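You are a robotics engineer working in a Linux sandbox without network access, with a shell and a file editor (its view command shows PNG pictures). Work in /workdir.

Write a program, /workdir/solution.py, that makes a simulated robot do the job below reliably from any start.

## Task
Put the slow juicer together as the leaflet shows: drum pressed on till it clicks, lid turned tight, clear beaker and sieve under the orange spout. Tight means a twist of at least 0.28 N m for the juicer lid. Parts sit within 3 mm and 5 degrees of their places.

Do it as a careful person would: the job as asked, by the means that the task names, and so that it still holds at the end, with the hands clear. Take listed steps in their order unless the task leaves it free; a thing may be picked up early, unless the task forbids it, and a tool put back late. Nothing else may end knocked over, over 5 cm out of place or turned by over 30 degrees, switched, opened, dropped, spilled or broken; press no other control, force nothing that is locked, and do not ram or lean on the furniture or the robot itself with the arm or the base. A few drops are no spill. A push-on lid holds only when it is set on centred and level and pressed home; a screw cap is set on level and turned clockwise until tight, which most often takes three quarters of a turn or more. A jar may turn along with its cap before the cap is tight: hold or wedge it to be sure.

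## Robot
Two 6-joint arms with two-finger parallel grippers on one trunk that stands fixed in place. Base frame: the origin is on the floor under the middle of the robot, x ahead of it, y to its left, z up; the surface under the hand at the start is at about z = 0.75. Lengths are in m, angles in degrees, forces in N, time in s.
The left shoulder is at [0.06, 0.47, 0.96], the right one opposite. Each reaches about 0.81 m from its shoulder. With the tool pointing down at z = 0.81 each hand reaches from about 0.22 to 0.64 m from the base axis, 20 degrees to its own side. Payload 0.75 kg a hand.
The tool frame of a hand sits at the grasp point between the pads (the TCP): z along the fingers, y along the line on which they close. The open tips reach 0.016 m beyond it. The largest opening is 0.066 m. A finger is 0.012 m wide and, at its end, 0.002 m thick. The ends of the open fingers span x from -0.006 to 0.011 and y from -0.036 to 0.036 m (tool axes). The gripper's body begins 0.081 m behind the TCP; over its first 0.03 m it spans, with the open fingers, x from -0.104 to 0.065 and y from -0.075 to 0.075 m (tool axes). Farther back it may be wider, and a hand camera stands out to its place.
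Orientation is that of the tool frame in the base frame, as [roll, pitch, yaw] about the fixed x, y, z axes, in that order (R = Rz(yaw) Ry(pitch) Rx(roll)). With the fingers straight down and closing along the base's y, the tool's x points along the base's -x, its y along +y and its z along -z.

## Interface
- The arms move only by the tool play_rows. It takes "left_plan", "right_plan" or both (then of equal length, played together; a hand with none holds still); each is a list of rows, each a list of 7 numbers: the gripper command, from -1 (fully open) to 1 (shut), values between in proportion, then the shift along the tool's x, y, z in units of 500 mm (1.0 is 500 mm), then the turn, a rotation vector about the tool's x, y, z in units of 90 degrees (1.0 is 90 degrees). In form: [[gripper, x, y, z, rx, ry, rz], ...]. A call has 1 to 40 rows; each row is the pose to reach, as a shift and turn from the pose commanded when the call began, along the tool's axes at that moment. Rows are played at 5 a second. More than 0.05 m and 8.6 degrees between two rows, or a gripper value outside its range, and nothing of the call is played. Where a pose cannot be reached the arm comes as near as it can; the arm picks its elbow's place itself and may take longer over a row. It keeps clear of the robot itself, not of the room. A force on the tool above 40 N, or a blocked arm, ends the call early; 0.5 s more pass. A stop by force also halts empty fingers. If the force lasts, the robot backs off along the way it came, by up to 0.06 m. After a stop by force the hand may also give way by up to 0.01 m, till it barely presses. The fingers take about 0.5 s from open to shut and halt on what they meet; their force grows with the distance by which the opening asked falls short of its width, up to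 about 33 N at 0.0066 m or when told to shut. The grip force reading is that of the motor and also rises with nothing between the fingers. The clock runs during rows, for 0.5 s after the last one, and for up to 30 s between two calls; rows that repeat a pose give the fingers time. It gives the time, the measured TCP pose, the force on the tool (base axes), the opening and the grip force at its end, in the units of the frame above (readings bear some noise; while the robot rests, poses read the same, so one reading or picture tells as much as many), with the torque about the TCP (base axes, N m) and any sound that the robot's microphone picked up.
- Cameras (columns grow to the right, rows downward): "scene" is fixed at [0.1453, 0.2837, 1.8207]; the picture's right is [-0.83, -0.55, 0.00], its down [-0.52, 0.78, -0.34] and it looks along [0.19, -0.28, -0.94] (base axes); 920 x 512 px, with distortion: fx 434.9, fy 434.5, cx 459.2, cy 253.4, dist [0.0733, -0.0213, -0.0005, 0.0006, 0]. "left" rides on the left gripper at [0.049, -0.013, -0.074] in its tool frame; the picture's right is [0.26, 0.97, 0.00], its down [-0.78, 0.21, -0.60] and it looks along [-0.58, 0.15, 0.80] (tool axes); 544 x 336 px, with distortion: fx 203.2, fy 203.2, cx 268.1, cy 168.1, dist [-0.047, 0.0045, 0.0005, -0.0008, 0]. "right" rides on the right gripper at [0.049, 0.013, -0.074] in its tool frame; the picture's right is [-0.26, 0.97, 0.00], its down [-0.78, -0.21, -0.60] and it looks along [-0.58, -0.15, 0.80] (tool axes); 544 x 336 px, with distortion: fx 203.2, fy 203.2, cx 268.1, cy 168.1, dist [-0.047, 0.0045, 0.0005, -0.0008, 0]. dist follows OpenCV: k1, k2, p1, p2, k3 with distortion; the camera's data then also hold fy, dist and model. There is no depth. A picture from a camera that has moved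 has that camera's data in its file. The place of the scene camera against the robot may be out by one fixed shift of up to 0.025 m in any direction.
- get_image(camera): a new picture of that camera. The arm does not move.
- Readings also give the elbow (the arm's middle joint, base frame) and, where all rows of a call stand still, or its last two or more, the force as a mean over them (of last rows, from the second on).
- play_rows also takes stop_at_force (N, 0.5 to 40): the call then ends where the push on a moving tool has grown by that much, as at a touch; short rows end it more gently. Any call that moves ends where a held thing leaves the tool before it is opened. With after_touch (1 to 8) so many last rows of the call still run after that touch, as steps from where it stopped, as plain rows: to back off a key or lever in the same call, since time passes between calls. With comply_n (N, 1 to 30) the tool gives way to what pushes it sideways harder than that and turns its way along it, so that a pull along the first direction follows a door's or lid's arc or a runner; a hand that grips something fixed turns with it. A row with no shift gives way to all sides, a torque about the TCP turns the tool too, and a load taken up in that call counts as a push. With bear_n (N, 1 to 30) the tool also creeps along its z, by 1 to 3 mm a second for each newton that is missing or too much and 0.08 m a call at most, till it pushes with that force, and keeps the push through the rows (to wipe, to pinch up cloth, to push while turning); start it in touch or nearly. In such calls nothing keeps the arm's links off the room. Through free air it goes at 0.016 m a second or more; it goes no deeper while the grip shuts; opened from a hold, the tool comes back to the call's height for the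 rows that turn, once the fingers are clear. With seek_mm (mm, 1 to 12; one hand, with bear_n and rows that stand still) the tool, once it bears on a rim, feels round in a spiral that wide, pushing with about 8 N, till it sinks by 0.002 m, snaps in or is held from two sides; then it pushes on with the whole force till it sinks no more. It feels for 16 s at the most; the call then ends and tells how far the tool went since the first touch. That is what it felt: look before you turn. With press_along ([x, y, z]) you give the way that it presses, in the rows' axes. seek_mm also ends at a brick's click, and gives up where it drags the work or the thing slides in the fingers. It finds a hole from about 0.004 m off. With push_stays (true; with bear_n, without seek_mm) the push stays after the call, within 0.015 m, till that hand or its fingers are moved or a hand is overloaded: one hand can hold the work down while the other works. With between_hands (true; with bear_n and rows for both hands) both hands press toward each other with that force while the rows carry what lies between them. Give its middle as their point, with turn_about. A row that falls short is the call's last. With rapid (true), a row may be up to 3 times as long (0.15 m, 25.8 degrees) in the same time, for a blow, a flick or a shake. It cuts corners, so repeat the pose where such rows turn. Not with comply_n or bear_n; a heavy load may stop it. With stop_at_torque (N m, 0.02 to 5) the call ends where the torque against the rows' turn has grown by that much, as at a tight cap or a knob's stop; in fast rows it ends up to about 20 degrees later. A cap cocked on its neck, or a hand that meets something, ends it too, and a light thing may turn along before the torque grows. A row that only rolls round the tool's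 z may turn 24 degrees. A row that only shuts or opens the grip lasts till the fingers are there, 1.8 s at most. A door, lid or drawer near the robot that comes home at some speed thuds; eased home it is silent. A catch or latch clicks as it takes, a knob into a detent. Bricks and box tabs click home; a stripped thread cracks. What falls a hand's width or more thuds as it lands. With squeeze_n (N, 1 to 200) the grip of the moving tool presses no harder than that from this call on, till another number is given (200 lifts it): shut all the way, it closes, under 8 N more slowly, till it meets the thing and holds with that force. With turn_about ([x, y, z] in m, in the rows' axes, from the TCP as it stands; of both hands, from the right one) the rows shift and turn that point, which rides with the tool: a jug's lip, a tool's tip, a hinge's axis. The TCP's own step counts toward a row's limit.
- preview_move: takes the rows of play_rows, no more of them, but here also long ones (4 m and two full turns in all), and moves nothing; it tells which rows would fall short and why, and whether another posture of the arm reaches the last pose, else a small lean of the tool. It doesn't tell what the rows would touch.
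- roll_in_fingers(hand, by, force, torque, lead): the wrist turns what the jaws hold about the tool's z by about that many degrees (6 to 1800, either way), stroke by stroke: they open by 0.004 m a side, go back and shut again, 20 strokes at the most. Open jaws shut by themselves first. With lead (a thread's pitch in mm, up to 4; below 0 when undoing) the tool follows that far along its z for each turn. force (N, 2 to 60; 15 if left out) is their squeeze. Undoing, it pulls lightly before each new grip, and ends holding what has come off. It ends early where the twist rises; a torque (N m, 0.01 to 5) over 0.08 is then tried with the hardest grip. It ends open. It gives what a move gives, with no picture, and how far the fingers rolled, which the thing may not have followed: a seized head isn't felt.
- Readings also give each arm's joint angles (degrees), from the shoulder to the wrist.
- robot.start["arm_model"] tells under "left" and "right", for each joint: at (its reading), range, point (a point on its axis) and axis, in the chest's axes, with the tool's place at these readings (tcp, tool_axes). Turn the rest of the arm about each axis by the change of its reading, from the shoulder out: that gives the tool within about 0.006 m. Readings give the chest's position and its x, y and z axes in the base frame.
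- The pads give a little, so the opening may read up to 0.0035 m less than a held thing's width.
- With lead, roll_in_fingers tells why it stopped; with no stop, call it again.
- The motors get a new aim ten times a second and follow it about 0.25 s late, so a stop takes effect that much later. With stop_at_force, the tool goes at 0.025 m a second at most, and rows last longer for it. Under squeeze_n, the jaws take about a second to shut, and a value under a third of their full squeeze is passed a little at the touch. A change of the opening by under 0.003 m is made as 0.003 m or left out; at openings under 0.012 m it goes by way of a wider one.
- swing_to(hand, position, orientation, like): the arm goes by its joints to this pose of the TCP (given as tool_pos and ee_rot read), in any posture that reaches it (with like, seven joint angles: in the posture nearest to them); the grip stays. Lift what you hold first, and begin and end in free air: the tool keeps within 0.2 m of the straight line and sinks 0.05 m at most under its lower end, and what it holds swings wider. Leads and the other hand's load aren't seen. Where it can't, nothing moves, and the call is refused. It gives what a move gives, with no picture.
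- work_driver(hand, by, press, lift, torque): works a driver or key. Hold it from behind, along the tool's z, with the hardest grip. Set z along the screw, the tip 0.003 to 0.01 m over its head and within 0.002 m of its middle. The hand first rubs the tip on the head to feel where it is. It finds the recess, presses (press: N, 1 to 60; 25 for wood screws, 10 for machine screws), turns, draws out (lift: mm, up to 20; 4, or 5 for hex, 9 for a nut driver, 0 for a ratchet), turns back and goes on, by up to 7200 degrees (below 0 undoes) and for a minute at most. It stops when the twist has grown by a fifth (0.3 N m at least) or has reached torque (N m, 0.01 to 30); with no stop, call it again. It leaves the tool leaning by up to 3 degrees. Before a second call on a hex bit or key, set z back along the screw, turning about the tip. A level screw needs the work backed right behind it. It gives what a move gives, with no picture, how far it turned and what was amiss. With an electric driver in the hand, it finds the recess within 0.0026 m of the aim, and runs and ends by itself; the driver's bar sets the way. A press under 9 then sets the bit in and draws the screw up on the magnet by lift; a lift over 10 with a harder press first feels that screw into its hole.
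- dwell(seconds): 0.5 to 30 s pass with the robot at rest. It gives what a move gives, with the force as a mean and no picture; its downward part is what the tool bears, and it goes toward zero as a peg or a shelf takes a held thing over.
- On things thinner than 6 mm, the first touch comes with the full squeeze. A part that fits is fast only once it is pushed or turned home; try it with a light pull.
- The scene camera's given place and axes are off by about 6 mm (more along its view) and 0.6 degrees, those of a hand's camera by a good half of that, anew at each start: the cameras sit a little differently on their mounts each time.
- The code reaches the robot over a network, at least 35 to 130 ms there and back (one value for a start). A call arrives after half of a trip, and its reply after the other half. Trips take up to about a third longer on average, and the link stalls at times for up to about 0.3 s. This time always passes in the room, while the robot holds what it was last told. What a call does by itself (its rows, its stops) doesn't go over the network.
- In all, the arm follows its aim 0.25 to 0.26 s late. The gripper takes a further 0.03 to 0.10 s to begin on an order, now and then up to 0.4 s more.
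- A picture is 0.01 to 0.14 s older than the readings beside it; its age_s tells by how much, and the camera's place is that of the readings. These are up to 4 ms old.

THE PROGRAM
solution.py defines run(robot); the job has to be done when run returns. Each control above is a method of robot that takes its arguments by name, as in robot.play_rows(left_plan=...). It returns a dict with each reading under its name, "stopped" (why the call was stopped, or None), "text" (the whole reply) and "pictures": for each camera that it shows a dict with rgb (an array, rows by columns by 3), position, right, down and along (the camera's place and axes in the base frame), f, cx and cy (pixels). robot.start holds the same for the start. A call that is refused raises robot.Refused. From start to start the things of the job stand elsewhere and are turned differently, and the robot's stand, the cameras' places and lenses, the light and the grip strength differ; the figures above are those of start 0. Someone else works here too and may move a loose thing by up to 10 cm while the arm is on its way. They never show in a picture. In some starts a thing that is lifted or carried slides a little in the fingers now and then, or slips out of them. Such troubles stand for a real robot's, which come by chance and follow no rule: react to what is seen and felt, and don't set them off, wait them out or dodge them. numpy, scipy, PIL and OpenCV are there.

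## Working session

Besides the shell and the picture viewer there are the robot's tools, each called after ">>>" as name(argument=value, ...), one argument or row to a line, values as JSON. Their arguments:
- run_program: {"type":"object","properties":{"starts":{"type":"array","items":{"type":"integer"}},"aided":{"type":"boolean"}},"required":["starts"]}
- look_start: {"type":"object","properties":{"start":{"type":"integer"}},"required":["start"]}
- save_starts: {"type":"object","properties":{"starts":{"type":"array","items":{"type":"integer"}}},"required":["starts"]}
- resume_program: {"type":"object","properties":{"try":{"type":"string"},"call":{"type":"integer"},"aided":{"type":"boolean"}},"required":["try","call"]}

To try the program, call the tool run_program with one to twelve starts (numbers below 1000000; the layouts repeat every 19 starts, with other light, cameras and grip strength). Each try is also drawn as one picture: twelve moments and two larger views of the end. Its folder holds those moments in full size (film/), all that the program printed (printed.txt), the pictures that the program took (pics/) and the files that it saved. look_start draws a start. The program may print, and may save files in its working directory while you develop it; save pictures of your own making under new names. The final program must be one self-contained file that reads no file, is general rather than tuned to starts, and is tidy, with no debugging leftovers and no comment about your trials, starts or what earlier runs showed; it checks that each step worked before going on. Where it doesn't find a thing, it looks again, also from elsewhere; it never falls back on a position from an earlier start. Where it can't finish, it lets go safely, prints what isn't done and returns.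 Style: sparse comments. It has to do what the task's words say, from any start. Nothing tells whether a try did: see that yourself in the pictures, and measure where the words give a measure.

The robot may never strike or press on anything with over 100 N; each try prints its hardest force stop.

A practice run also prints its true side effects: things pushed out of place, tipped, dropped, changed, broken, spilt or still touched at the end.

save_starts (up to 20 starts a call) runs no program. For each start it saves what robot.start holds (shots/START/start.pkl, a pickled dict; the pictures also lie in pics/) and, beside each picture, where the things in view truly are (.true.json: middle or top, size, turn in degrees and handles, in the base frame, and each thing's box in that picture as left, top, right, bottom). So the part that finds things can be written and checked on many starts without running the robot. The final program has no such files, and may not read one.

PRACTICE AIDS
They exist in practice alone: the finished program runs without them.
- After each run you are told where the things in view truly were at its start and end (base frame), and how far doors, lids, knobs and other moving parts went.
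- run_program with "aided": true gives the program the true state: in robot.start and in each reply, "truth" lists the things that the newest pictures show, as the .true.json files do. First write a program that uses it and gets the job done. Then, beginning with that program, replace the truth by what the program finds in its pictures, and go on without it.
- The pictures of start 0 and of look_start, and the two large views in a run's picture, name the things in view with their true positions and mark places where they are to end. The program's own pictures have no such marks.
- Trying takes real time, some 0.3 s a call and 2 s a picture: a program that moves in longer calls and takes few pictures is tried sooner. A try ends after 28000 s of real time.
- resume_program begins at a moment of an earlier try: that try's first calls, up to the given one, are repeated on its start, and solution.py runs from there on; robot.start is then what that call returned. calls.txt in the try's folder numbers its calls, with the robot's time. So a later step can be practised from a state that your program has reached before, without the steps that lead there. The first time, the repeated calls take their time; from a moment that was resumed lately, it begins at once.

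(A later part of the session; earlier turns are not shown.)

```bash
cd /workdir; cat src/80_job*
```

```text
# ---------------------------------------------------------------- the job

class Job:
    def __init__(self, robot):
        self.robot, self.belief = robot, Belief()
        self.arms = [Arm(robot, self.belief, name) for name in ('left', 'right')]
        self.trays, self.base, self.parts = juicer(self.belief)
        self.drum, self.seal, self.auger, self.lid = (self.parts[k] for k in (3, 4, 7, 8))
        self.things = [*self.trays, self.base, *self.parts]
        self.turned = 0

    # ---- moving

    def other(self, arm):
        return self.arms[arm is self.arms[0]]

    def nearer(self, point):
        return min(self.arms, key=lambda arm: norm(arm.shoulder - point))

    def posts(self, *without):
        """What stands about, with the table and the clutter behind the trays."""
        posts = [t.posts() for t in self.things if t.T is not None and t not in without]
        for x, y, _ in (tray.place for tray in self.trays if tray.T is not None):
            posts += [[(x + .18, y + dy, .06, TABLE + .11), (x + .24, y + dy, .06, TABLE + .27)] for dy in (-.16, -.08, 0, .08, .16)]
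        return np.vstack([*posts, [(0, 0, 9, TABLE - 5 * MM)]])

    def cloud(self, arm):
        points = hand_cloud(arm.width)
        return np.vstack([points, apply(arm.load.T, arm.load.cloud())]) if arm.load else points

    def travel(self, arm, goal):
        """Goes to the goal, over whatever stands in the way."""
        start, cloud, posts = arm.pose, self.cloud(arm), self.posts(arm.load)
        end, routes = arm.angles(goal), []
        if end is None:
            raise Trouble(f'the {arm.name} arm cannot reach')
        for height in min(start[2, 3], goal[2, 3]) + np.arange(0, .31, .025):
            tops = [arm.within_reach(shifted(T, max(height - T[2, 3], 0) * UP)) for T in (start, goal)]
            corners = [arm.joints.q, arm.angles(tops[0], arm.joints.q), arm.angles(tops[1], end), end]
            if any(q is None for q in corners):
                continue
            room = min(gaps(apply(arm.pose_at(q), cloud), posts).min() for q in np.linspace(*corners[1:3], 20))
            routes.append((room, corners))
            if room > .025:
                break
        if not routes:
            raise Trouble(f'the {arm.name} arm finds no way')
        corners, path = max(routes, key=first)[1], []
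        for a, b, pace in zip(corners, corners[1:], (.018, .028, .018)):
            d = gap(chain(a)[0], chain(b)[0])
            if norm(b - a) > .05:
                path += list(np.linspace(a, b, int(max(norm(d[:3]), norm(d[3:]) * .3) / pace) + 2)[1:])
        if path and not arm.follow(path):
            raise Trouble(f'the {arm.name} arm was held up')
        if not arm.synced:
            arm.jump(end)

    def vantage(self, arm, point, distance, slope, swing=0):
        """A pose from which the hand's camera sees the point just under the fingertips."""
        options, cloud, posts = [], hand_cloud(OPEN), self.posts()
        for more in range(0, 40, 5):
            for farther in np.arange(0, .13, .03):
                for aside in range(-60, 61, 15):
                    R = pointing(arm.heading(point) + swing + aside, slope + more - 23)
                    ray = R @ [-np.sin(17 * DEG), arm.side * .06, np.cos(17 * DEG)]
                    T = pose(point - ray * (distance + farther) - R @ arm.camera.T[:3, 3], R)
                    options.append(((more / 15) ** 2 + (farther / .05) ** 2 + (aside / 30) ** 2, T))
        best = np.inf, None
        for cost, T in sorted(options, key=first):
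            if cost < best[0]:
                cost += strain(arm.angles(T)) + 20 * crowding(apply(T, cloud), posts, .035)
                best = min(best, (cost, T), key=first)
        if best[1] is None:
            raise Trouble(f'the {arm.name} arm finds no place to look from')
        return best[1]

    def park(self, arm):
        if norm(arm.rest() - arm.joints.q) > 5:
            self.travel(arm, arm.pose_at(arm.rest()))

    def use(self, arm):
        self.park(self.other(arm))
        return arm

    # ---- seeing

    def assembly(self):
        return [self.base, *(part for part in self.parts if part.fitted)]

    def see(self, arm, thing, doubts, least, amid=False, margin=.05):
        """Fits the thing under each doubt about its pose in turn, keeps the best fit, and tells whether the share
        least of its edges was found. With amid, the assembly is fitted along with it and has to show."""
        assembly = self.assembly() if amid else []
        things = [thing, *(other for other in assembly if other is not thing)]
        view, start, trials = arm.look(), self.belief.state(), []
        for k, doubt in enumerate(doubts):
            self.belief.restore(start)
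            self.belief.loosen(thing, doubt)
            shares = self.belief.fit(view, arm.camera, things)
            trials.append((shares[0] - margin * k, dict(zip(things, shares)), self.belief.state()))
        merit, shares, state = max(trials, key=first)
        astray = amid and max(map(shares.get, assembly)) < (.26 if thing is self.lid else .4)
        self.belief.restore(state if merit > least and not astray else start)
        if astray:
            raise Astray
        return merit > least

    def chart(self, arm):
        view = arm.look()
        self.belief.fit(view, arm.camera, arm.fingers, .3)
        return Chart(view, [(finger.shape, finger.world()) for finger in arm.fingers])

    def locate(self, thing):
        """Finds a tray or the base on its stretch of the table, looking from one place after the other."""
        y = dict(zip((*self.trays, self.base), (.33, -.33, 0)))[thing]
        places, turns = grid((.2, y - .25), (.75, y + .25), TABLE, 4 * MM), [turn('z', a) for a in range(-45, 46, 3)]
        things, slope = (self.assembly(), 45) if thing is self.base else ([thing], 15)
        for x, aside, steeper in ((.45, -.01, 0), (.52, .07, 10), (.37, -.08, 5), (.45, .01, 15)):
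            point = np.array([x, y + aside, TABLE])
            arm = min(self.arms, key=lambda arm: (bool(arm.load), norm(arm.shoulder - point)))
            self.use(arm).opening = OPEN
            self.travel(arm, self.vantage(arm, point, .45, slope + steeper))
            chart = self.chart(arm)
            trials = [(thing.plain, self.belief.state())]
            for _, T in candidates([chart], thing, places, turns, 3):
                self.belief.put(thing, T, spread(25, .5, .1, 5))
                trials.append((self.belief.fit(chart.view, arm.camera, things)[0], self.belief.state()))
                self.belief.restore(trials[0][1])
            share, state = max(trials, key=first)
            self.belief.restore(state)
            if share > thing.plain:
                return
        raise Trouble(f'the {thing.name} was not found')

    def floor(self, places):
        """The places, each at the height of what bears it."""
        places = places * [1, 1, 0] + TABLE * UP
        for thing, size, height in ((self.trays[0], (.1, .145), 4), (self.trays[1], (.1, .145), 4), (self.base, (.06, .135), 12)):
            places[(abs(apply(inv(thing.world()), places)[:, :2]) < size).all(1), 2] += height * MM
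        return places

    def survey(self, arm, middle, size):
        """Looks for the missing parts about a point, from three sides. Gives (score, part, pose, against what)."""
        mark, charts = min((*self.trays, self.base), key=lambda thing: norm(thing.place - middle)), []
        self.use(arm).opening = OPEN
        for aside, distance, slope, swing in ((0, .31, 15, 0), (.05, .27, 35, 15), (-.05, .27, 40, -35)):
            self.travel(arm, self.vantage(arm, middle + [-.02, arm.side * aside, .02], distance, slope, arm.side * swing))
            chart = self.chart(arm)
            self.belief.fit(chart.view, arm.camera, [mark], .22)
            charts.append((chart, inv(mark.world()) @ chart.view.T))
        for chart, T in charts:
            chart.view.T = mark.world() @ T
        places, found = self.floor(grid(middle[:2] - size, middle[:2] + size, 0)), []
        for part in self.missing():
            for turns, height in part.postures():
                found += [(score, part, inv(mark.world()) @ T, mark)
                          for score, T in candidates([chart for chart, _ in charts], part, places + height * UP, turns)]
        return found

    def adopt(self, found):
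        """Takes the best sighting of each missing part whose place nothing else has."""
        for score, part, T, mark in sorted(found, key=first, reverse=True):
            taken = np.vstack([t.posts()[0] for t in (self.base, *self.parts) if t.T is not None])
            middle = part.height / 2 * UP
            room = norm(taken[:, :2] - apply(mark.world() @ T, middle)[:2], axis=1) - taken[:, 2]
            if score > .27 and part.T is None and room.min() > 0:
                part.pivot = pose(middle, T[:3, :3].T)
                self.belief.put(part, T, spread(2.5, .7, .3, 4), mark)
                self.belief.attach(part, None)

    def missing(self):
        return [part for part in self.parts if part.T is None]

    def find_all(self):
        for arm in self.arms:
            arm.jump(arm.rest())
        for thing in (*self.trays, self.base):
            self.locate(thing)
        self.adopt([item for arm, tray in zip(self.arms, self.trays) for item in self.survey(arm, tray.place, (.115, .16))])

    def seek(self, part):
        """Looks for a part where it last was, then all about the trays and the base."""
        spots = [] if part.last is None else [np.array([*part.last[:2], TABLE])]
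        spots += [thing.place + [0, dy, 0] for thing in (*self.trays, self.base) for dy in (-.09, .09)]
        for spot in spots:
            self.adopt(self.survey(self.nearer(spot), spot, (.17, .17)))
            if part.T is not None:
                return
        raise Trouble('it was not found')

    # ---- the base

    def view_base(self, arm):
        self.use(arm).opening = OPEN
        for slope, swing in ((45, 0), (55, -30)):
            self.travel(arm, self.vantage(arm, self.base.place + .06 * UP, .22, slope, arm.side * swing))
            if not self.see(arm, self.base, (spread(1, .1, .05, .5), spread(10, .1, .05, 6)), self.base.plain - .05, amid=True):
                raise Astray

    def pull(self, arm, goal):
        """Pinches the front of the base's collar and slides the base to the goal."""
        base, options = self.base, []
        for swing in range(60, 91, 5):
            for tilt in range(30, 66, 5):
                R = pointing(bearing(base.world()[:3, 0]) - arm.side * swing, tilt)
                T = pose(.107 * UP - arm.side * .0457 * R[:, 1] - R @ PINCH, R)
                cost = sum(strain(arm.angles(shifted(T, p))) for p in (base.place + .02 * UP, goal))
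                options.append((3 * cost + (90 - swing) / 25 + (tilt - 30) / 25, T))
        hold = min(options, key=first)[1]
        arm.opening = 24 * MM
        self.travel(arm, drawn_back(shifted(hold, base.place), .045))
        self.see(arm, base, (spread(.5, .1, .05, .3), spread(8, .1, .05, 5)), .4, amid=True)
        arm.glide(shifted(hold, base.place), pace=.006)
        arm.settle(shifted(hold, base.place), 1.5 * MM, 3)
        arm.grip(0, 5)
        self.belief.attach(base, arm.hand)
        start, way, lead = shifted(arm.pose, 3 * MM * UP), goal - base.place, np.zeros(3)
        shares = [0, 0, 0, *np.linspace(0, 1, int(norm(way) / .025) + 2), 1]
        for before, share in zip(shares, shares[1:]):
            path = [arm.angles(shifted(start, s * way + lead), arm.joints.q) for s in np.linspace(before, share, 5)[[1, 2, 3, 4, 4]]]
            if arm.width < 2 * MM or lean(base.world()) > 8 or any(q is None for q in path):
                break
            if not arm.play([q + arm.lag.lead(q, 0) for q in path]):
                break
            lead = np.clip(lead + (start[:3, 3] + share * way - arm.pose[:3, 3]) * [.6, .6, 1.2], -.03, .03)
            self.see(arm, base, [spread(1, 1, 1, 1)], .3)
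        self.belief.attach(base, None)
        arm.glide(shifted(arm.pose, -3 * MM * UP), free=False)
        arm.grip(24 * MM)
        self.belief.put(base, level(base.world(), TABLE), spread(4, .3, .1, 3))
        arm.glide(arm.within_reach(drawn_back(arm.pose, .05)))

    def bring_base(self):
        """Draws the base, while it is bare, forward between the trays, till both hands can work over it."""
        for _ in range(7):
            try:
                arm = self.nearer(self.base.place)
                self.view_base(arm)
                middle = np.mean([tray.place for tray in self.trays], axis=0)
                easy = arm.shoulder[0] + np.sqrt(max(.565 ** 2 - (abs(arm.shoulder[1]) + abs(middle[1])) ** 2, .25 ** 2))
                goal = np.array([max(middle[0] - .035, easy), middle[1], TABLE])
                if self.base.place[0] < goal[0] + .018 or self.parts[0].fitted:
                    return self.view_base(self.other(arm))
                self.pull(arm, goal)
            except Trouble as trouble:
                print(f'Base: {trouble}; looking again.')
                self.locate(self.base)
        raise Trouble('the base could not be brought within reach')

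    # ---- holding

    def stance(self, arm, part, T, tilt, side, lift, headings, posts):
        """The cost of holding the part at T with each heading."""
        costs, cloud = [], hand_cloud(part.opening)
        for heading in headings:
            hand = part.grasp(T, heading, tilt, side)
            cost = max(strain(arm.angles(hand)), strain(arm.angles(shifted(hand, lift * UP))))
            if cost < np.inf:
                cost += 4 * crowding(apply(hand, cloud), posts, .016) + ((heading - arm.heading(T[:3, 3])) / 70) ** 2
            costs.append(cost)
        return np.array(costs)

    def choose(self, arm, part):
        """The cost, tilt, wall and the two headings with which the arm best takes the part to its seat,
        or, if it has fallen, stands it up."""
        headings, options = np.arange(-130, 61, 10) * arm.side, []
        here, there, posts = part.world(), part.goal(), self.posts(part)
        about = self.posts(part, self.drum, self.base) if part is self.seal else posts
        twist = bearing(there[:3, 0]) - bearing(here[:3, 0]) if part.keyed else 0
        for side in (1, -1) if part.reach else (0,):
            for tilt in range(part.tilts[0], part.tilts[1] + 1, 5):
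                if fallen(here):
                    for rest in (lean(here) - tilt, tilt - lean(here)):
                        take, = self.stance(arm, part, here, rest, side, .03, [arm.heading(part.place)], posts)
                        options.append((take + ((abs(rest) - tilt) / 40) ** 2, rest, side, 0, 0))
                    continue
                take = self.stance(arm, part, here, tilt, side, .03, headings - twist, posts)
                give = self.stance(arm, part, there, tilt, side, part.entry + .012, headings, about)
< truncated lines 281-292 >
...- 8 * MM < arm.width < part.width + 3 * MM:
            raise Trouble('the fingers did not close on it')

    def open(self, arm, opening):
        if arm.load:
            self.belief.attach(arm.load, None)
        arm.load = None
        arm.grip(min(opening, OPEN), squeeze_n=200)

    def fetch(self, part, lenience):
        (cost, tilt, side, heading, goal_heading), arm = min(((self.choose(a, part), a) for a in self.arms), key=first)
        if cost == np.inf:
            part.lose()
            raise Trouble('it is out of reach')
        part.heading = None if part.keyed else goal_heading

        def grasp(back=0.0):
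            return drawn_back(part.grasp(part.world(), heading, tilt, side), back)

        def approach(back):
            """Looks from there, and again for as long as the part is not where it was thought to be."""
            for _ in range(3):
                if norm(gap(arm.pose, grasp(back))[:3]) > 4 * MM:
                    arm.glide(grasp(back))
                before = part.place
                if not self.see(arm, part, (spread(.5, .3, .2, 1), spread(7, .3, .2, 8)), part.plain - lenience):
                    break
                if norm(part.place - before) < 5 * MM:
                    return
            part.lose()
            raise Trouble('it is not where it was')

        self.use(arm).opening = OPEN
        self.travel(arm, grasp(.075))
        approach(.075)
        arm.opening = part.opening
        clearance = (part.height - part.hold + 14 * MM) / np.cos(tilt * DEG)
        approach(clearance)
        arm.settle(grasp(clearance - 3 * MM), 1 * MM, 3)
        arm.glide(grasp(), pace=.005)
        arm.settle(grasp(), 1 * MM, 3)
        self.close(arm, part)
        arm.load = part
        self.belief.attach(part, arm.hand)
        part.pivot = pose(apply(inv(part.T), PINCH))
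        arm.glide(arm.within_reach(shifted(arm.pose, .025 * UP)), pace=.005)
        self.belief.loosen(part, spread(.7, .7, 2, 3))
        self.watch(arm, amid=False)
        return arm

    def watch(self, arm, amid=True):
        """Sees how the part lies in the fingers, and against the assembly."""
        if arm.load is self.seal:
            self.seal.shape = Squashed(SEAL, self.seal.T[1, :3], arm.width / (34 * MM))
        if not (self.see(arm, arm.load, (spread(.4, .4, .5, .5), spread(3, 3, 5, 4)), .3, amid)
                or self.see(arm, arm.load, [spread(6, 6, 12, 10)], arm.load.plain)):
            raise Trouble('it is not seen in the fingers')

    def put_down(self, arm):
        """Stands what the hand holds on a free spot of its tray."""
        part, tray = arm.load, self.trays[self.arms.index(arm)]
        self.see(arm, part, (spread(.4, .4, .5, .5), spread(4, 4, 8, 6)), part.plain)
        cloud, posts, options = self.cloud(arm), self.posts(part), []
        for spot in apply(tray.world(), grid((-.06, -.1), (.061, .101), 4 * MM, .02)):
            for swing in range(-150, 151, 25):
                T = self.carrying(arm, pose(spot), arm.heading(spot) + swing)
                options.append((strain(arm.angles(T)) + 10 * crowding(apply(T, cloud), posts, .03) + abs(swing) / 100, T))
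        T = min(options, key=first)[1]
        self.travel(arm, arm.within_reach(shifted(T, .03 * UP)))
        arm.glide(shifted(T, 3 * MM * UP), pace=.005, free=False)
        self.open(arm, part.opening)
        arm.glide(arm.within_reach(drawn_back(arm.pose, part.height - part.hold + .03)), pace=.006)
        part.lose()

    # ---- fitting

    def over_seat(self, arm, height):
        return self.carrying(arm, arm.load.goal(height), arm.load.heading)

    def deepest(self, arm):
        """How near to its seat a part that is held inside the drum comes before the fingers meet the rim."""
        cloud = hand_cloud(arm.load.width + 6 * MM)
        for height in np.arange(2, 40) * MM:
            points = apply(inv(self.drum.world()) @ self.over_seat(arm, height), cloud)
            if (norm(points[points[:, 2] < self.drum.height + 3 * MM, :2], axis=1) < 40.5 * MM).all():
                break
        return height

    def lower(self, arm, part):
        """Carries the part over its seat and brings it down; where it catches, it is lifted and aimed anew."""
        self.belief.loosen(self.base, spread(.7, .05, .02, .4))
        self.travel(arm, arm.within_reach(drawn_back(self.over_seat(arm, part.entry + .012), .02)))
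        self.watch(arm)
        end = self.deepest(arm) if part is self.seal else part.rest + part.drop
        start = max(part.gate, end) + 5 * MM
        if part.entry > start:
            arm.glide(self.over_seat(arm, part.entry + .008), pace=.006)
            self.watch(arm)
            arm.settle(self.over_seat(arm, part.entry + .004), 1.2 * MM, 3)
        for _ in range(4):
            self.descend(arm, start)
            self.watch(arm)
            arm.settle(self.over_seat(arm, start - 1 * MM), .7 * MM, 4)
            if not self.descend(arm, end):
                self.wiggle(arm)
                self.descend(arm, end)
            self.watch(arm)
            _, above, leaning = part.offset()
            if above < max(end, part.rest) + 3 * MM and leaning < 5:
                break
            start = max(above, end) + 6 * MM
        else:
            raise Trouble('it catches on its way down')
        if part.drop > 0:
            arm.settle(self.over_seat(arm, end), .9 * MM, 5)

    def descend(self, arm, end):
        """Goes to a height over the seat in short steps, and tells whether the part got there."""
        part = arm.load
        start = part.offset()[1]
        for height in np.linspace(start, end, int(abs(start - end) / .007) + 2)[1:]:
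            arm.glide(self.over_seat(arm, height), pace=.003, free=height > part.gate + 3 * MM)
            if part.offset()[1] > height + 4.5 * MM:
                break
        return part.offset()[1] < max(end, part.rest) + 2.5 * MM

    def wiggle(self, arm):
        """Bears lightly on whatever the part has caught on, while circling and twisting it."""
        part, path = arm.load, []
        height = part.offset()[1] - 3 * MM
        axis, hand = part.goal(height), self.over_seat(arm, height)
        for k in range(17):
            aside = turn('z', 45 * k)[:, 0] * min(1 + k / 5, 3, 16 - k) * MM
            path.append(axis @ pose(aside, turn('z', 0 if part.keyed else 7 * np.sin(k / 8 * np.pi))) @ inv(axis) @ hand)
        arm.glide(*path, pace=.006, free=False)

    def leave(self, arm, part):
        self.open(arm, part.width + (9 if part is self.seal else 14) * MM)
        part.lose()
        arm.glide(arm.within_reach(drawn_back(arm.pose, part.height - part.hold + .03)), pace=.006)
        arm.grip(OPEN, 2)

    def seated(self, arm, part, swings, lenience):
        """Whether the part is seen to sit in its place: from where the hand is (None), or from these sides.
        If it does not, it is left where it was seen, or lost."""
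        doubts, seen = (spread(.3, .3, .3, .3), spread(3, 5, 5, 4), spread(5, 12, 12, 8)), None
        for swing in swings:
            if swing is not None:
                self.use(arm).opening = OPEN
                self.travel(arm, self.vantage(arm, apply(part.goal(), part.height / 2 * UP), .17, 35, arm.side * swing))
            self.belief.put(part, pose(part.seat + part.rest * UP), spread(1, .7, .7, 2), part.host)
            if self.see(arm, part, doubts, part.plain - .04 - lenience, amid=True, margin=.1):
                if part.sits():
                    return True
                seen = part.T
            part.T = seen
        if seen is not None:
            self.belief.attach(part, None)
        return False

    def press(self, part, opening, contact, forces=()):
        """Comes down on the top of a part in its seat, with the fingers' point that lies contact beyond the TCP,
        and pushes with one force after the other till it clicks."""
        arm = self.use(self.nearer(self.base.place))

        def at(height, tilt):
            R = pointing(arm.heading(self.base.place), tilt)
            return pose(part.goal(part.height + height)[:3, 3] - R @ [PINCH[0], 0, contact], R)

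        tilt = min(range(5, 26, 5), key=lambda t: strain(arm.angles(at(.03, t))) + t / 40)
        arm.opening = opening
        self.travel(arm, arm.within_reach(at(.055, tilt)))
        self.see(arm, self.base, [spread(.5, .05, .02, .3)], .3, amid=True)
        arm.settle(at(.026, tilt), 1.2 * MM)
        arm.glide(at(0, tilt), pace=.003, free=False)
        q = arm.joints.q
        for force in forces:
            if self.clicked() or not arm.push(-force * UP, q) or arm.force[2] > 37:
                break
        arm.glide(at(.02, tilt), arm.within_reach(at(.05, tilt)), pace=.006, free=False)

    def clicked(self):
        return any(arm.snaps for arm in self.arms)

    def click(self):
        """Wedges the open fingers into the drum's mouth and pushes it home."""
        self.press(self.drum, OPEN, 0, range(15, 71, 5))
        if not self.clicked():
            raise Trouble('it did not click')

    def screw(self):
        """Turns the lid clockwise, stroke by stroke, till the twist is well over what is asked."""
        lid, options = self.lid, []
        for arm in self.arms:
            for tilt in range(35, 56, 5):
                headings = [h for h in arm.heading(lid.place) + np.arange(-45, 46, 5)
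                            if strain(arm.angles(lid.grasp(lid.goal(), h, tilt, 0))) < 1]
                options.append((len(headings) - tilt / 5 - 30 * norm(arm.pose[:3, 3] - lid.place), arm, tilt, headings))
        _, arm, tilt, headings = max(options, key=first)
        if len(headings) < 4:
            raise Trouble('it is out of reach')
        self.use(arm).opening = OPEN
        self.travel(arm, arm.within_reach(drawn_back(lid.grasp(lid.world(), headings[-1], tilt, 0), .05)))
        while self.turned < 720:
            self.see(arm, lid, [spread(.3, 1, .3, .3)], .3, amid=True)
            arm.glide(lid.grasp(lid.world(), headings[-1], tilt, 0), pace=.006)
            arm.settle(lid.grasp(lid.world(), headings[-1], tilt, 0), 1 * MM, 3)
            self.close(arm, lid)
            start = arm.pose
            twist = self.stroke(arm, headings[-1] - headings[0])
            if twist and self.turned < 45:
                arm.glide(start, pace=.004, free=False)
                arm.load, lid.fitted, self.turned = lid, False, 0
                self.belief.attach(lid, arm.hand)
                raise Trouble('it jams')
            arm.glide(arm.pose, free=False)
            self.open(arm, OPEN)
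            if twist:
                arm.glide(arm.within_reach(drawn_back(arm.pose, .05)), pace=.006)
                self.belief.put(lid, pose(lid.seat), spread(.4, .7, .4, 1), lid.host)
                return print(f'The lid is tight: {twist:.2f} N m after {self.turned:.0f} degrees.')
            arm.glide(*(lid.grasp(lid.world(), h, tilt, 0) for h in headings[::2]), pace=.02)
        raise Trouble('it does not come tight')

    def stroke(self, arm, span):
        """Turns the gripped lid by up to span, in smaller steps as it stiffens; gives the twist if it came tight."""
        axis, twists, angle = pose(self.lid.place), [0, 0], 0
        hold = inv(axis) @ arm.pose
        while angle < span - 2:
            pace = min(7.5 if twists[-1] < .24 else 3.5, span - angle)
            axis[2, 3] = arm.pose[2, 3] - hold[2, 3] - 2 * MM
            path = [arm.angles(axis @ pose(R=turn('z', -angle - share * pace)) @ hold, arm.joints.q) for share in (.4, .8, 1, 1, 1)]
            if any(q is None for q in path):
                break
            way = np.sign(path[-1] - path[0]) * (abs(path[-1] - path[0]) > pace / 40)
            if not arm.play([q + arm.lag.lead(q, way) for q in path]):
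                raise Trouble('the turn was cut short')
            angle, self.turned = angle + pace, self.turned + pace
            twists.append((arm.torque + np.cross(arm.pose[:3, 3] - axis[:3, 3], arm.force))[2])
            if twists[-1] > .7 or min(twists[-3:]) > .52:
                return twists[-1]
        return None

    # ---- the whole

    def set_in(self, part, lenience):
        if part.by_seat():
            if part is self.seal:
                self.press(part, 23 * MM, PINCH[2])
            if self.seated(self.nearer(self.base.place), part, (0, -40), lenience):
                return
        if part.T is None:
            self.seek(part)
        if fallen(part.world()):
            self.put_down(self.fetch(part, lenience))
            raise Trouble('it lay on its side and has been stood up')
        arm = self.fetch(part, lenience)
        self.lower(arm, part)
        self.leave(arm, part)
        if not self.seated(arm, part, (None, -40), lenience):
            raise Trouble('it does not sit in its place')

    def recover(self, trouble):
        """Frees the hands after a trouble, and finds the base anew if it has been moved."""
        for arm in self.arms:
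            if not arm.load and arm.opening < OPEN:
                self.open(arm, arm.width + 14 * MM)
            if arm.pose[2, 3] < 1.05:
                arm.glide(arm.within_reach(shifted(drawn_back(arm.pose, 0 if arm.load else .03), .03 * UP)), pace=.006)
        if isinstance(trouble, Astray):
            self.locate(self.base)
        for arm in self.arms:
            if arm.load:
                self.put_down(self.use(arm))
        if isinstance(trouble, Astray):
            self.bring_base()

    def mount(self, part):
        trouble = None
        for attempt in range(8):
            try:
                if trouble:
                    self.recover(trouble)
                if not part.fitted:
                    self.set_in(part, .02 * attempt)
                    part.fitted = True
                if part is self.drum:
                    self.click()
                if part is self.lid:
                    self.screw()
                return
            except (Trouble, self.robot.Refused) as error:
                trouble = error
                print(f'{part.name.capitalize()}: {trouble}.')
        part.fitted = False
        raise Trouble(f'the {part.name} could not be fitted')

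    def work(self):
        self.find_all()
        self.bring_base()
        for part in self.parts:
            self.mount(part)

    def withdraw(self):
        """Puts down what is held and takes the hands clear."""
        for action, argument in ((self.recover, None), *((self.park, arm) for arm in self.arms)):
            try:
                action(argument)
            except Exception as trouble:
                print(f'While withdrawing: {trouble}.')


def run(robot):
    job = Job(robot)
    try:
        job.work()
        print('The juicer is put together.')
    except Exception as trouble:
        print(f'Stopped: {trouble}. Not fitted: ' + ', '.join(part.name for part in job.parts if not part.fitted) + '.')
    job.withdraw()
```

```bash
cd /workdir; sed -n 262,300p src/80_job*; cat src/75_things*
```

```text
            costs.append(cost)
        return np.array(costs)

    def choose(self, arm, part):
        """The cost, tilt, wall and the two headings with which the arm best takes the part to its seat,
        or, if it has fallen, stands it up."""
        headings, options = np.arange(-130, 61, 10) * arm.side, []
        here, there, posts = part.world(), part.goal(), self.posts(part)
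        about = self.posts(part, self.drum, self.base) if part is self.seal else posts
        twist = bearing(there[:3, 0]) - bearing(here[:3, 0]) if part.keyed else 0
        for side in (1, -1) if part.reach else (0,):
            for tilt in range(part.tilts[0], part.tilts[1] + 1, 5):
                if fallen(here):
                    for rest in (lean(here) - tilt, tilt - lean(here)):
                        take, = self.stance(arm, part, here, rest, side, .03, [arm.heading(part.place)], posts)
                        options.append((take + ((abs(rest) - tilt) / 40) ** 2, rest, side, 0, 0))
                    continue
                take = self.stance(arm, part, here, tilt, side, .03, headings - twist, posts)
                give = self.stance(arm, part, there, tilt, side, part.entry + .012, headings, about)
                i, j = (np.argmin(take + give),) * 2 if part.keyed else (np.argmin(take), np.argmin(give))
                options.append((take[i] + give[j] + (tilt - part.tilts[0]) / 15, tilt, side, headings[i] - twist, headings[j]))
        return min(options, key=first)

    def carrying(self, arm, T, heading=None):
        """The hand's pose that gives the held part the pose T, turned about its axis to suit a heading."""
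        hand = T @ inv(arm.load.T)
        return hand if heading is None else T @ pose(R=turn('z', heading - facing(hand))) @ inv(arm.load.T)

    def close(self, arm, part):
        arm.grip(0, 6 if part.squeeze > 10 else 14, squeeze_n=part.squeeze)
        if not part.width - 8 * MM < arm.width < part.width + 3 * MM:
            raise Trouble('the fingers did not close on it')

    def open(self, arm, opening):
        if arm.load:
            self.belief.attach(arm.load, None)
        arm.load = None
        arm.grip(min(opening, OPEN), squeeze_n=200)



# ---------------------------------------------------------------- the juicer (sizes in mm)

class Thing(Frame):
    """A frame with a shape, patches of colour, and upright posts (x, y, radius, top) that enclose it.
    A true sighting shows the share plain of its edges."""

    def __init__(self, belief, name, shape, patches, posts, plain):
        super().__init__(belief, None, np.zeros(6), None, shape)
        self.name, self.patches, self.bulk, self.plain = name, patches, np.array(posts, float) * MM, plain
        self.height = self.bulk[:, 3].max()

    @property
    def place(self):
        return self.world()[:3, 3]

    def posts(self):
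        tops = apply(self.world(), self.bulk[:, [0, 1, 3]])
        return np.c_[tops[:, :2], self.bulk[:, 2], tops[:, 2]]

    def cloud(self):
        a = np.arange(12) * 30 * DEG
        return np.array([(x + r * c, y + r * s, z) for x, y, r, top in self.bulk for z in (0, top)
                         for c, s in zip(np.cos(a), np.sin(a))])


class Part(Thing):
    """A part with its seat on its host. It meets the host at entry above the seat, the fit is close from gate on,
    and it comes down to rest; it is let go drop above that. It is held at height hold,
    across its middle or by a wall that lies reach from it. Fallen on its side, it has the lean and height lies."""

    def __init__(self, belief, name, shape, patches, posts, host, seat, entry, gate, hold, width, plain,
                 reach=0, rest=0, tilts=(20, 45), squeeze=200, keyed=False, drop=-3, lies=None):
        super().__init__(belief, name, shape, patches, posts, plain)
        self.host, self.seat, self.tilts, self.squeeze = host, np.array(seat) * MM, tilts, squeeze
        self.entry, self.gate, self.rest, self.drop = entry * MM, gate * MM, rest * MM, drop * MM
        self.hold, self.width, self.reach = hold * MM, width * MM, reach * MM
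        self.opening = min(self.width + 20 * MM, OPEN)
        self.keyed, self.lies, self.fitted = keyed, lies, False
        self.own_shape, self.last, self.heading = shape, None, None

    def goal(self, above=0.0):
        return self.host.world() @ pose(self.seat + above * UP)

    def offset(self):
        """How far it is beside its seat, how far above it, and how much it leans."""
        D = inv(self.goal()) @ self.world()
        return norm(D[:2, 3]), D[2, 3], lean(D)

    def sits(self):
        aside, above, leaning = self.offset()
        return aside < 2.4 * MM and abs(above - self.rest / 2) < 2.7 * MM + self.rest / 2 and leaning < 3.5

    def by_seat(self):
        """Whether it is, or last was, over its seat."""
        spot = self.last if self.T is None else self.place
        return spot is not None and norm((spot - self.goal()[:3, 3])[:2]) < .05

    def lose(self):
        self.last, self.T, self.shape, self.pivot = self.place, None, self.own_shape, np.eye(4)

    def postures(self):
        """The turns in which it is looked for, with the height of its origin."""
        yield [turn('z', angle) for angle in range(0, 360, 6 if self.keyed else 360)], 0
        if self.lies and self.last is not None:
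            yield [turn('z', angle) @ turn('y', self.lies[0]) for angle in range(0, 360, 10)], self.lies[1] * MM

    def grasp(self, T, heading, tilt, side):
        """The hand's pose for holding it at T. On its side it is taken from its top end, whatever the heading."""
        R = pointing(bearing(-tilt * T[:3, 2]) if fallen(T) else heading, tilt)
        return pose(apply(T, self.hold * UP) + side * self.reach * R[:, 1] - R @ PINCH, R)


def juicer(b):
    """The trays, the base, and the parts in the leaflet's order."""
    trays = [Thing(b, side + ' tray', TRAY, [patch('teal', 97, 6, (0, y)) for y in (45, -45)], [(0, 0, 1, 10)], plain=.4)
             for side in ('left', 'right')]
    base = Thing(b, 'base', BASE, [*(patch('ivory', 15, z, (-20, 0)) for z in (40, 70)),
                                   *(patch('dark', 8, 11, (-45, y)) for y in (-115, -60, 60, 115))],
                 [(0, 0, 54, 110), (0, 0, 7, 127), (0, 90, 60, 17), (0, -90, 60, 17)], plain=.56)
    clear = Part(b, 'clear beaker', CLEAR, [patch('glass', 18, 40)], [(0, 0, 30, 64)],
                 base, (0, 94, 12), entry=5, gate=5, hold=44, width=59, plain=.37, drop=1, lies=(90, 29.5))
    black = Part(b, 'black beaker', BLACK, [patch('black', 18, 50)], [(0, 0, 30, 64)],
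                 base, (0, -94, 12), entry=5, gate=5, hold=44, width=58, plain=.52, drop=1, lies=(90, 29.2))
    sieve = Part(b, 'sieve', SIEVE, [patch('steel', 26, 24)], [(0, 0, 30, 31)],
                 clear, (0, 0, 42), entry=22, gate=10, hold=27.5, width=58, plain=.53, drop=10.5, lies=(66, 18.5))
    drum = Part(b, 'drum', DRUM, [patch('dark', 6, 10, (0, -62)), patch('orange', 2, 9, (0, 81)), patch('glass', 28, 25)],
                [(0, 0, 43, 50), (0, -55, 16, 20), (0, -72, 16, 20), (0, 55, 9, 17), (0, 77, 9, 17)],
                base, (0, 0, 100), entry=26, gate=10, hold=36, width=2.5, plain=.42, reach=41.8, rest=1, keyed=True)
    seal = Part(b, 'seal', SEAL, [patch('orange', 13.5, 7)], [(0, 0, 17, 10)],
                drum, (0, 0, 5), entry=36, gate=21, hold=7.5, width=32, plain=.66, tilts=(5, 40), squeeze=2.5, drop=2.5)
    cage = Part(b, 'cage', CAGE, [patch('green', 36, 50)], [(0, 0, 38, 55)],
                drum, (0, 0, 5), entry=45, gate=8, hold=51, width=3, plain=.58, reach=36, drop=2.5, lies=(90, 37.5))
    strainer = Part(b, 'strainer', STRAINER, [patch('dark', 31, 60)], [(0, 0, 33, 65)],
                    drum, (0, 0, 5), entry=55, gate=10, hold=60.5, width=3.5, plain=.55, reach=31, drop=2.5, lies=(79, 22))
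    auger = Part(b, 'auger', AUGER, [patch('brown', 10, 32)], [(0, 0, 22, 45), (0, 0, 8, 68)],
                 drum, (0, 0, 15), entry=55, gate=11, hold=62, width=13.5, plain=.52, tilts=(20, 50), lies=(80, 16))
    lid = Part(b, 'lid', LID, [patch('glass', 30, 25)], [(0, 0, 47, 38), (0, 0, 23, 85)],
               drum, (0, 0, 40), entry=42, gate=10, hold=66, width=46, plain=.41, rest=3, tilts=(35, 55))
    cone = Part(b, 'feed cone', CONE, [patch('cream', 25, 22)], [(0, 0, 31, 34)],
                lid, (0, 0, 72), entry=13, gate=13, hold=30, width=61, plain=.55, tilts=(35, 55), squeeze=9, lies=(65, 17))
    pusher = Part(b, 'pusher', PUSHER, [patch('dark', 9, 40)], [(0, 0, 21, 45), (0, 0, 14, 71)],
                  cone, (0, 0, -23), entry=57, gate=38, hold=60, width=27, plain=.52, tilts=(30, 60), lies=(83, 15.7))
    return trays, base, [clear, black, sieve, drum, seal, cage, strainer, auger, lid, cone, pusher]
```

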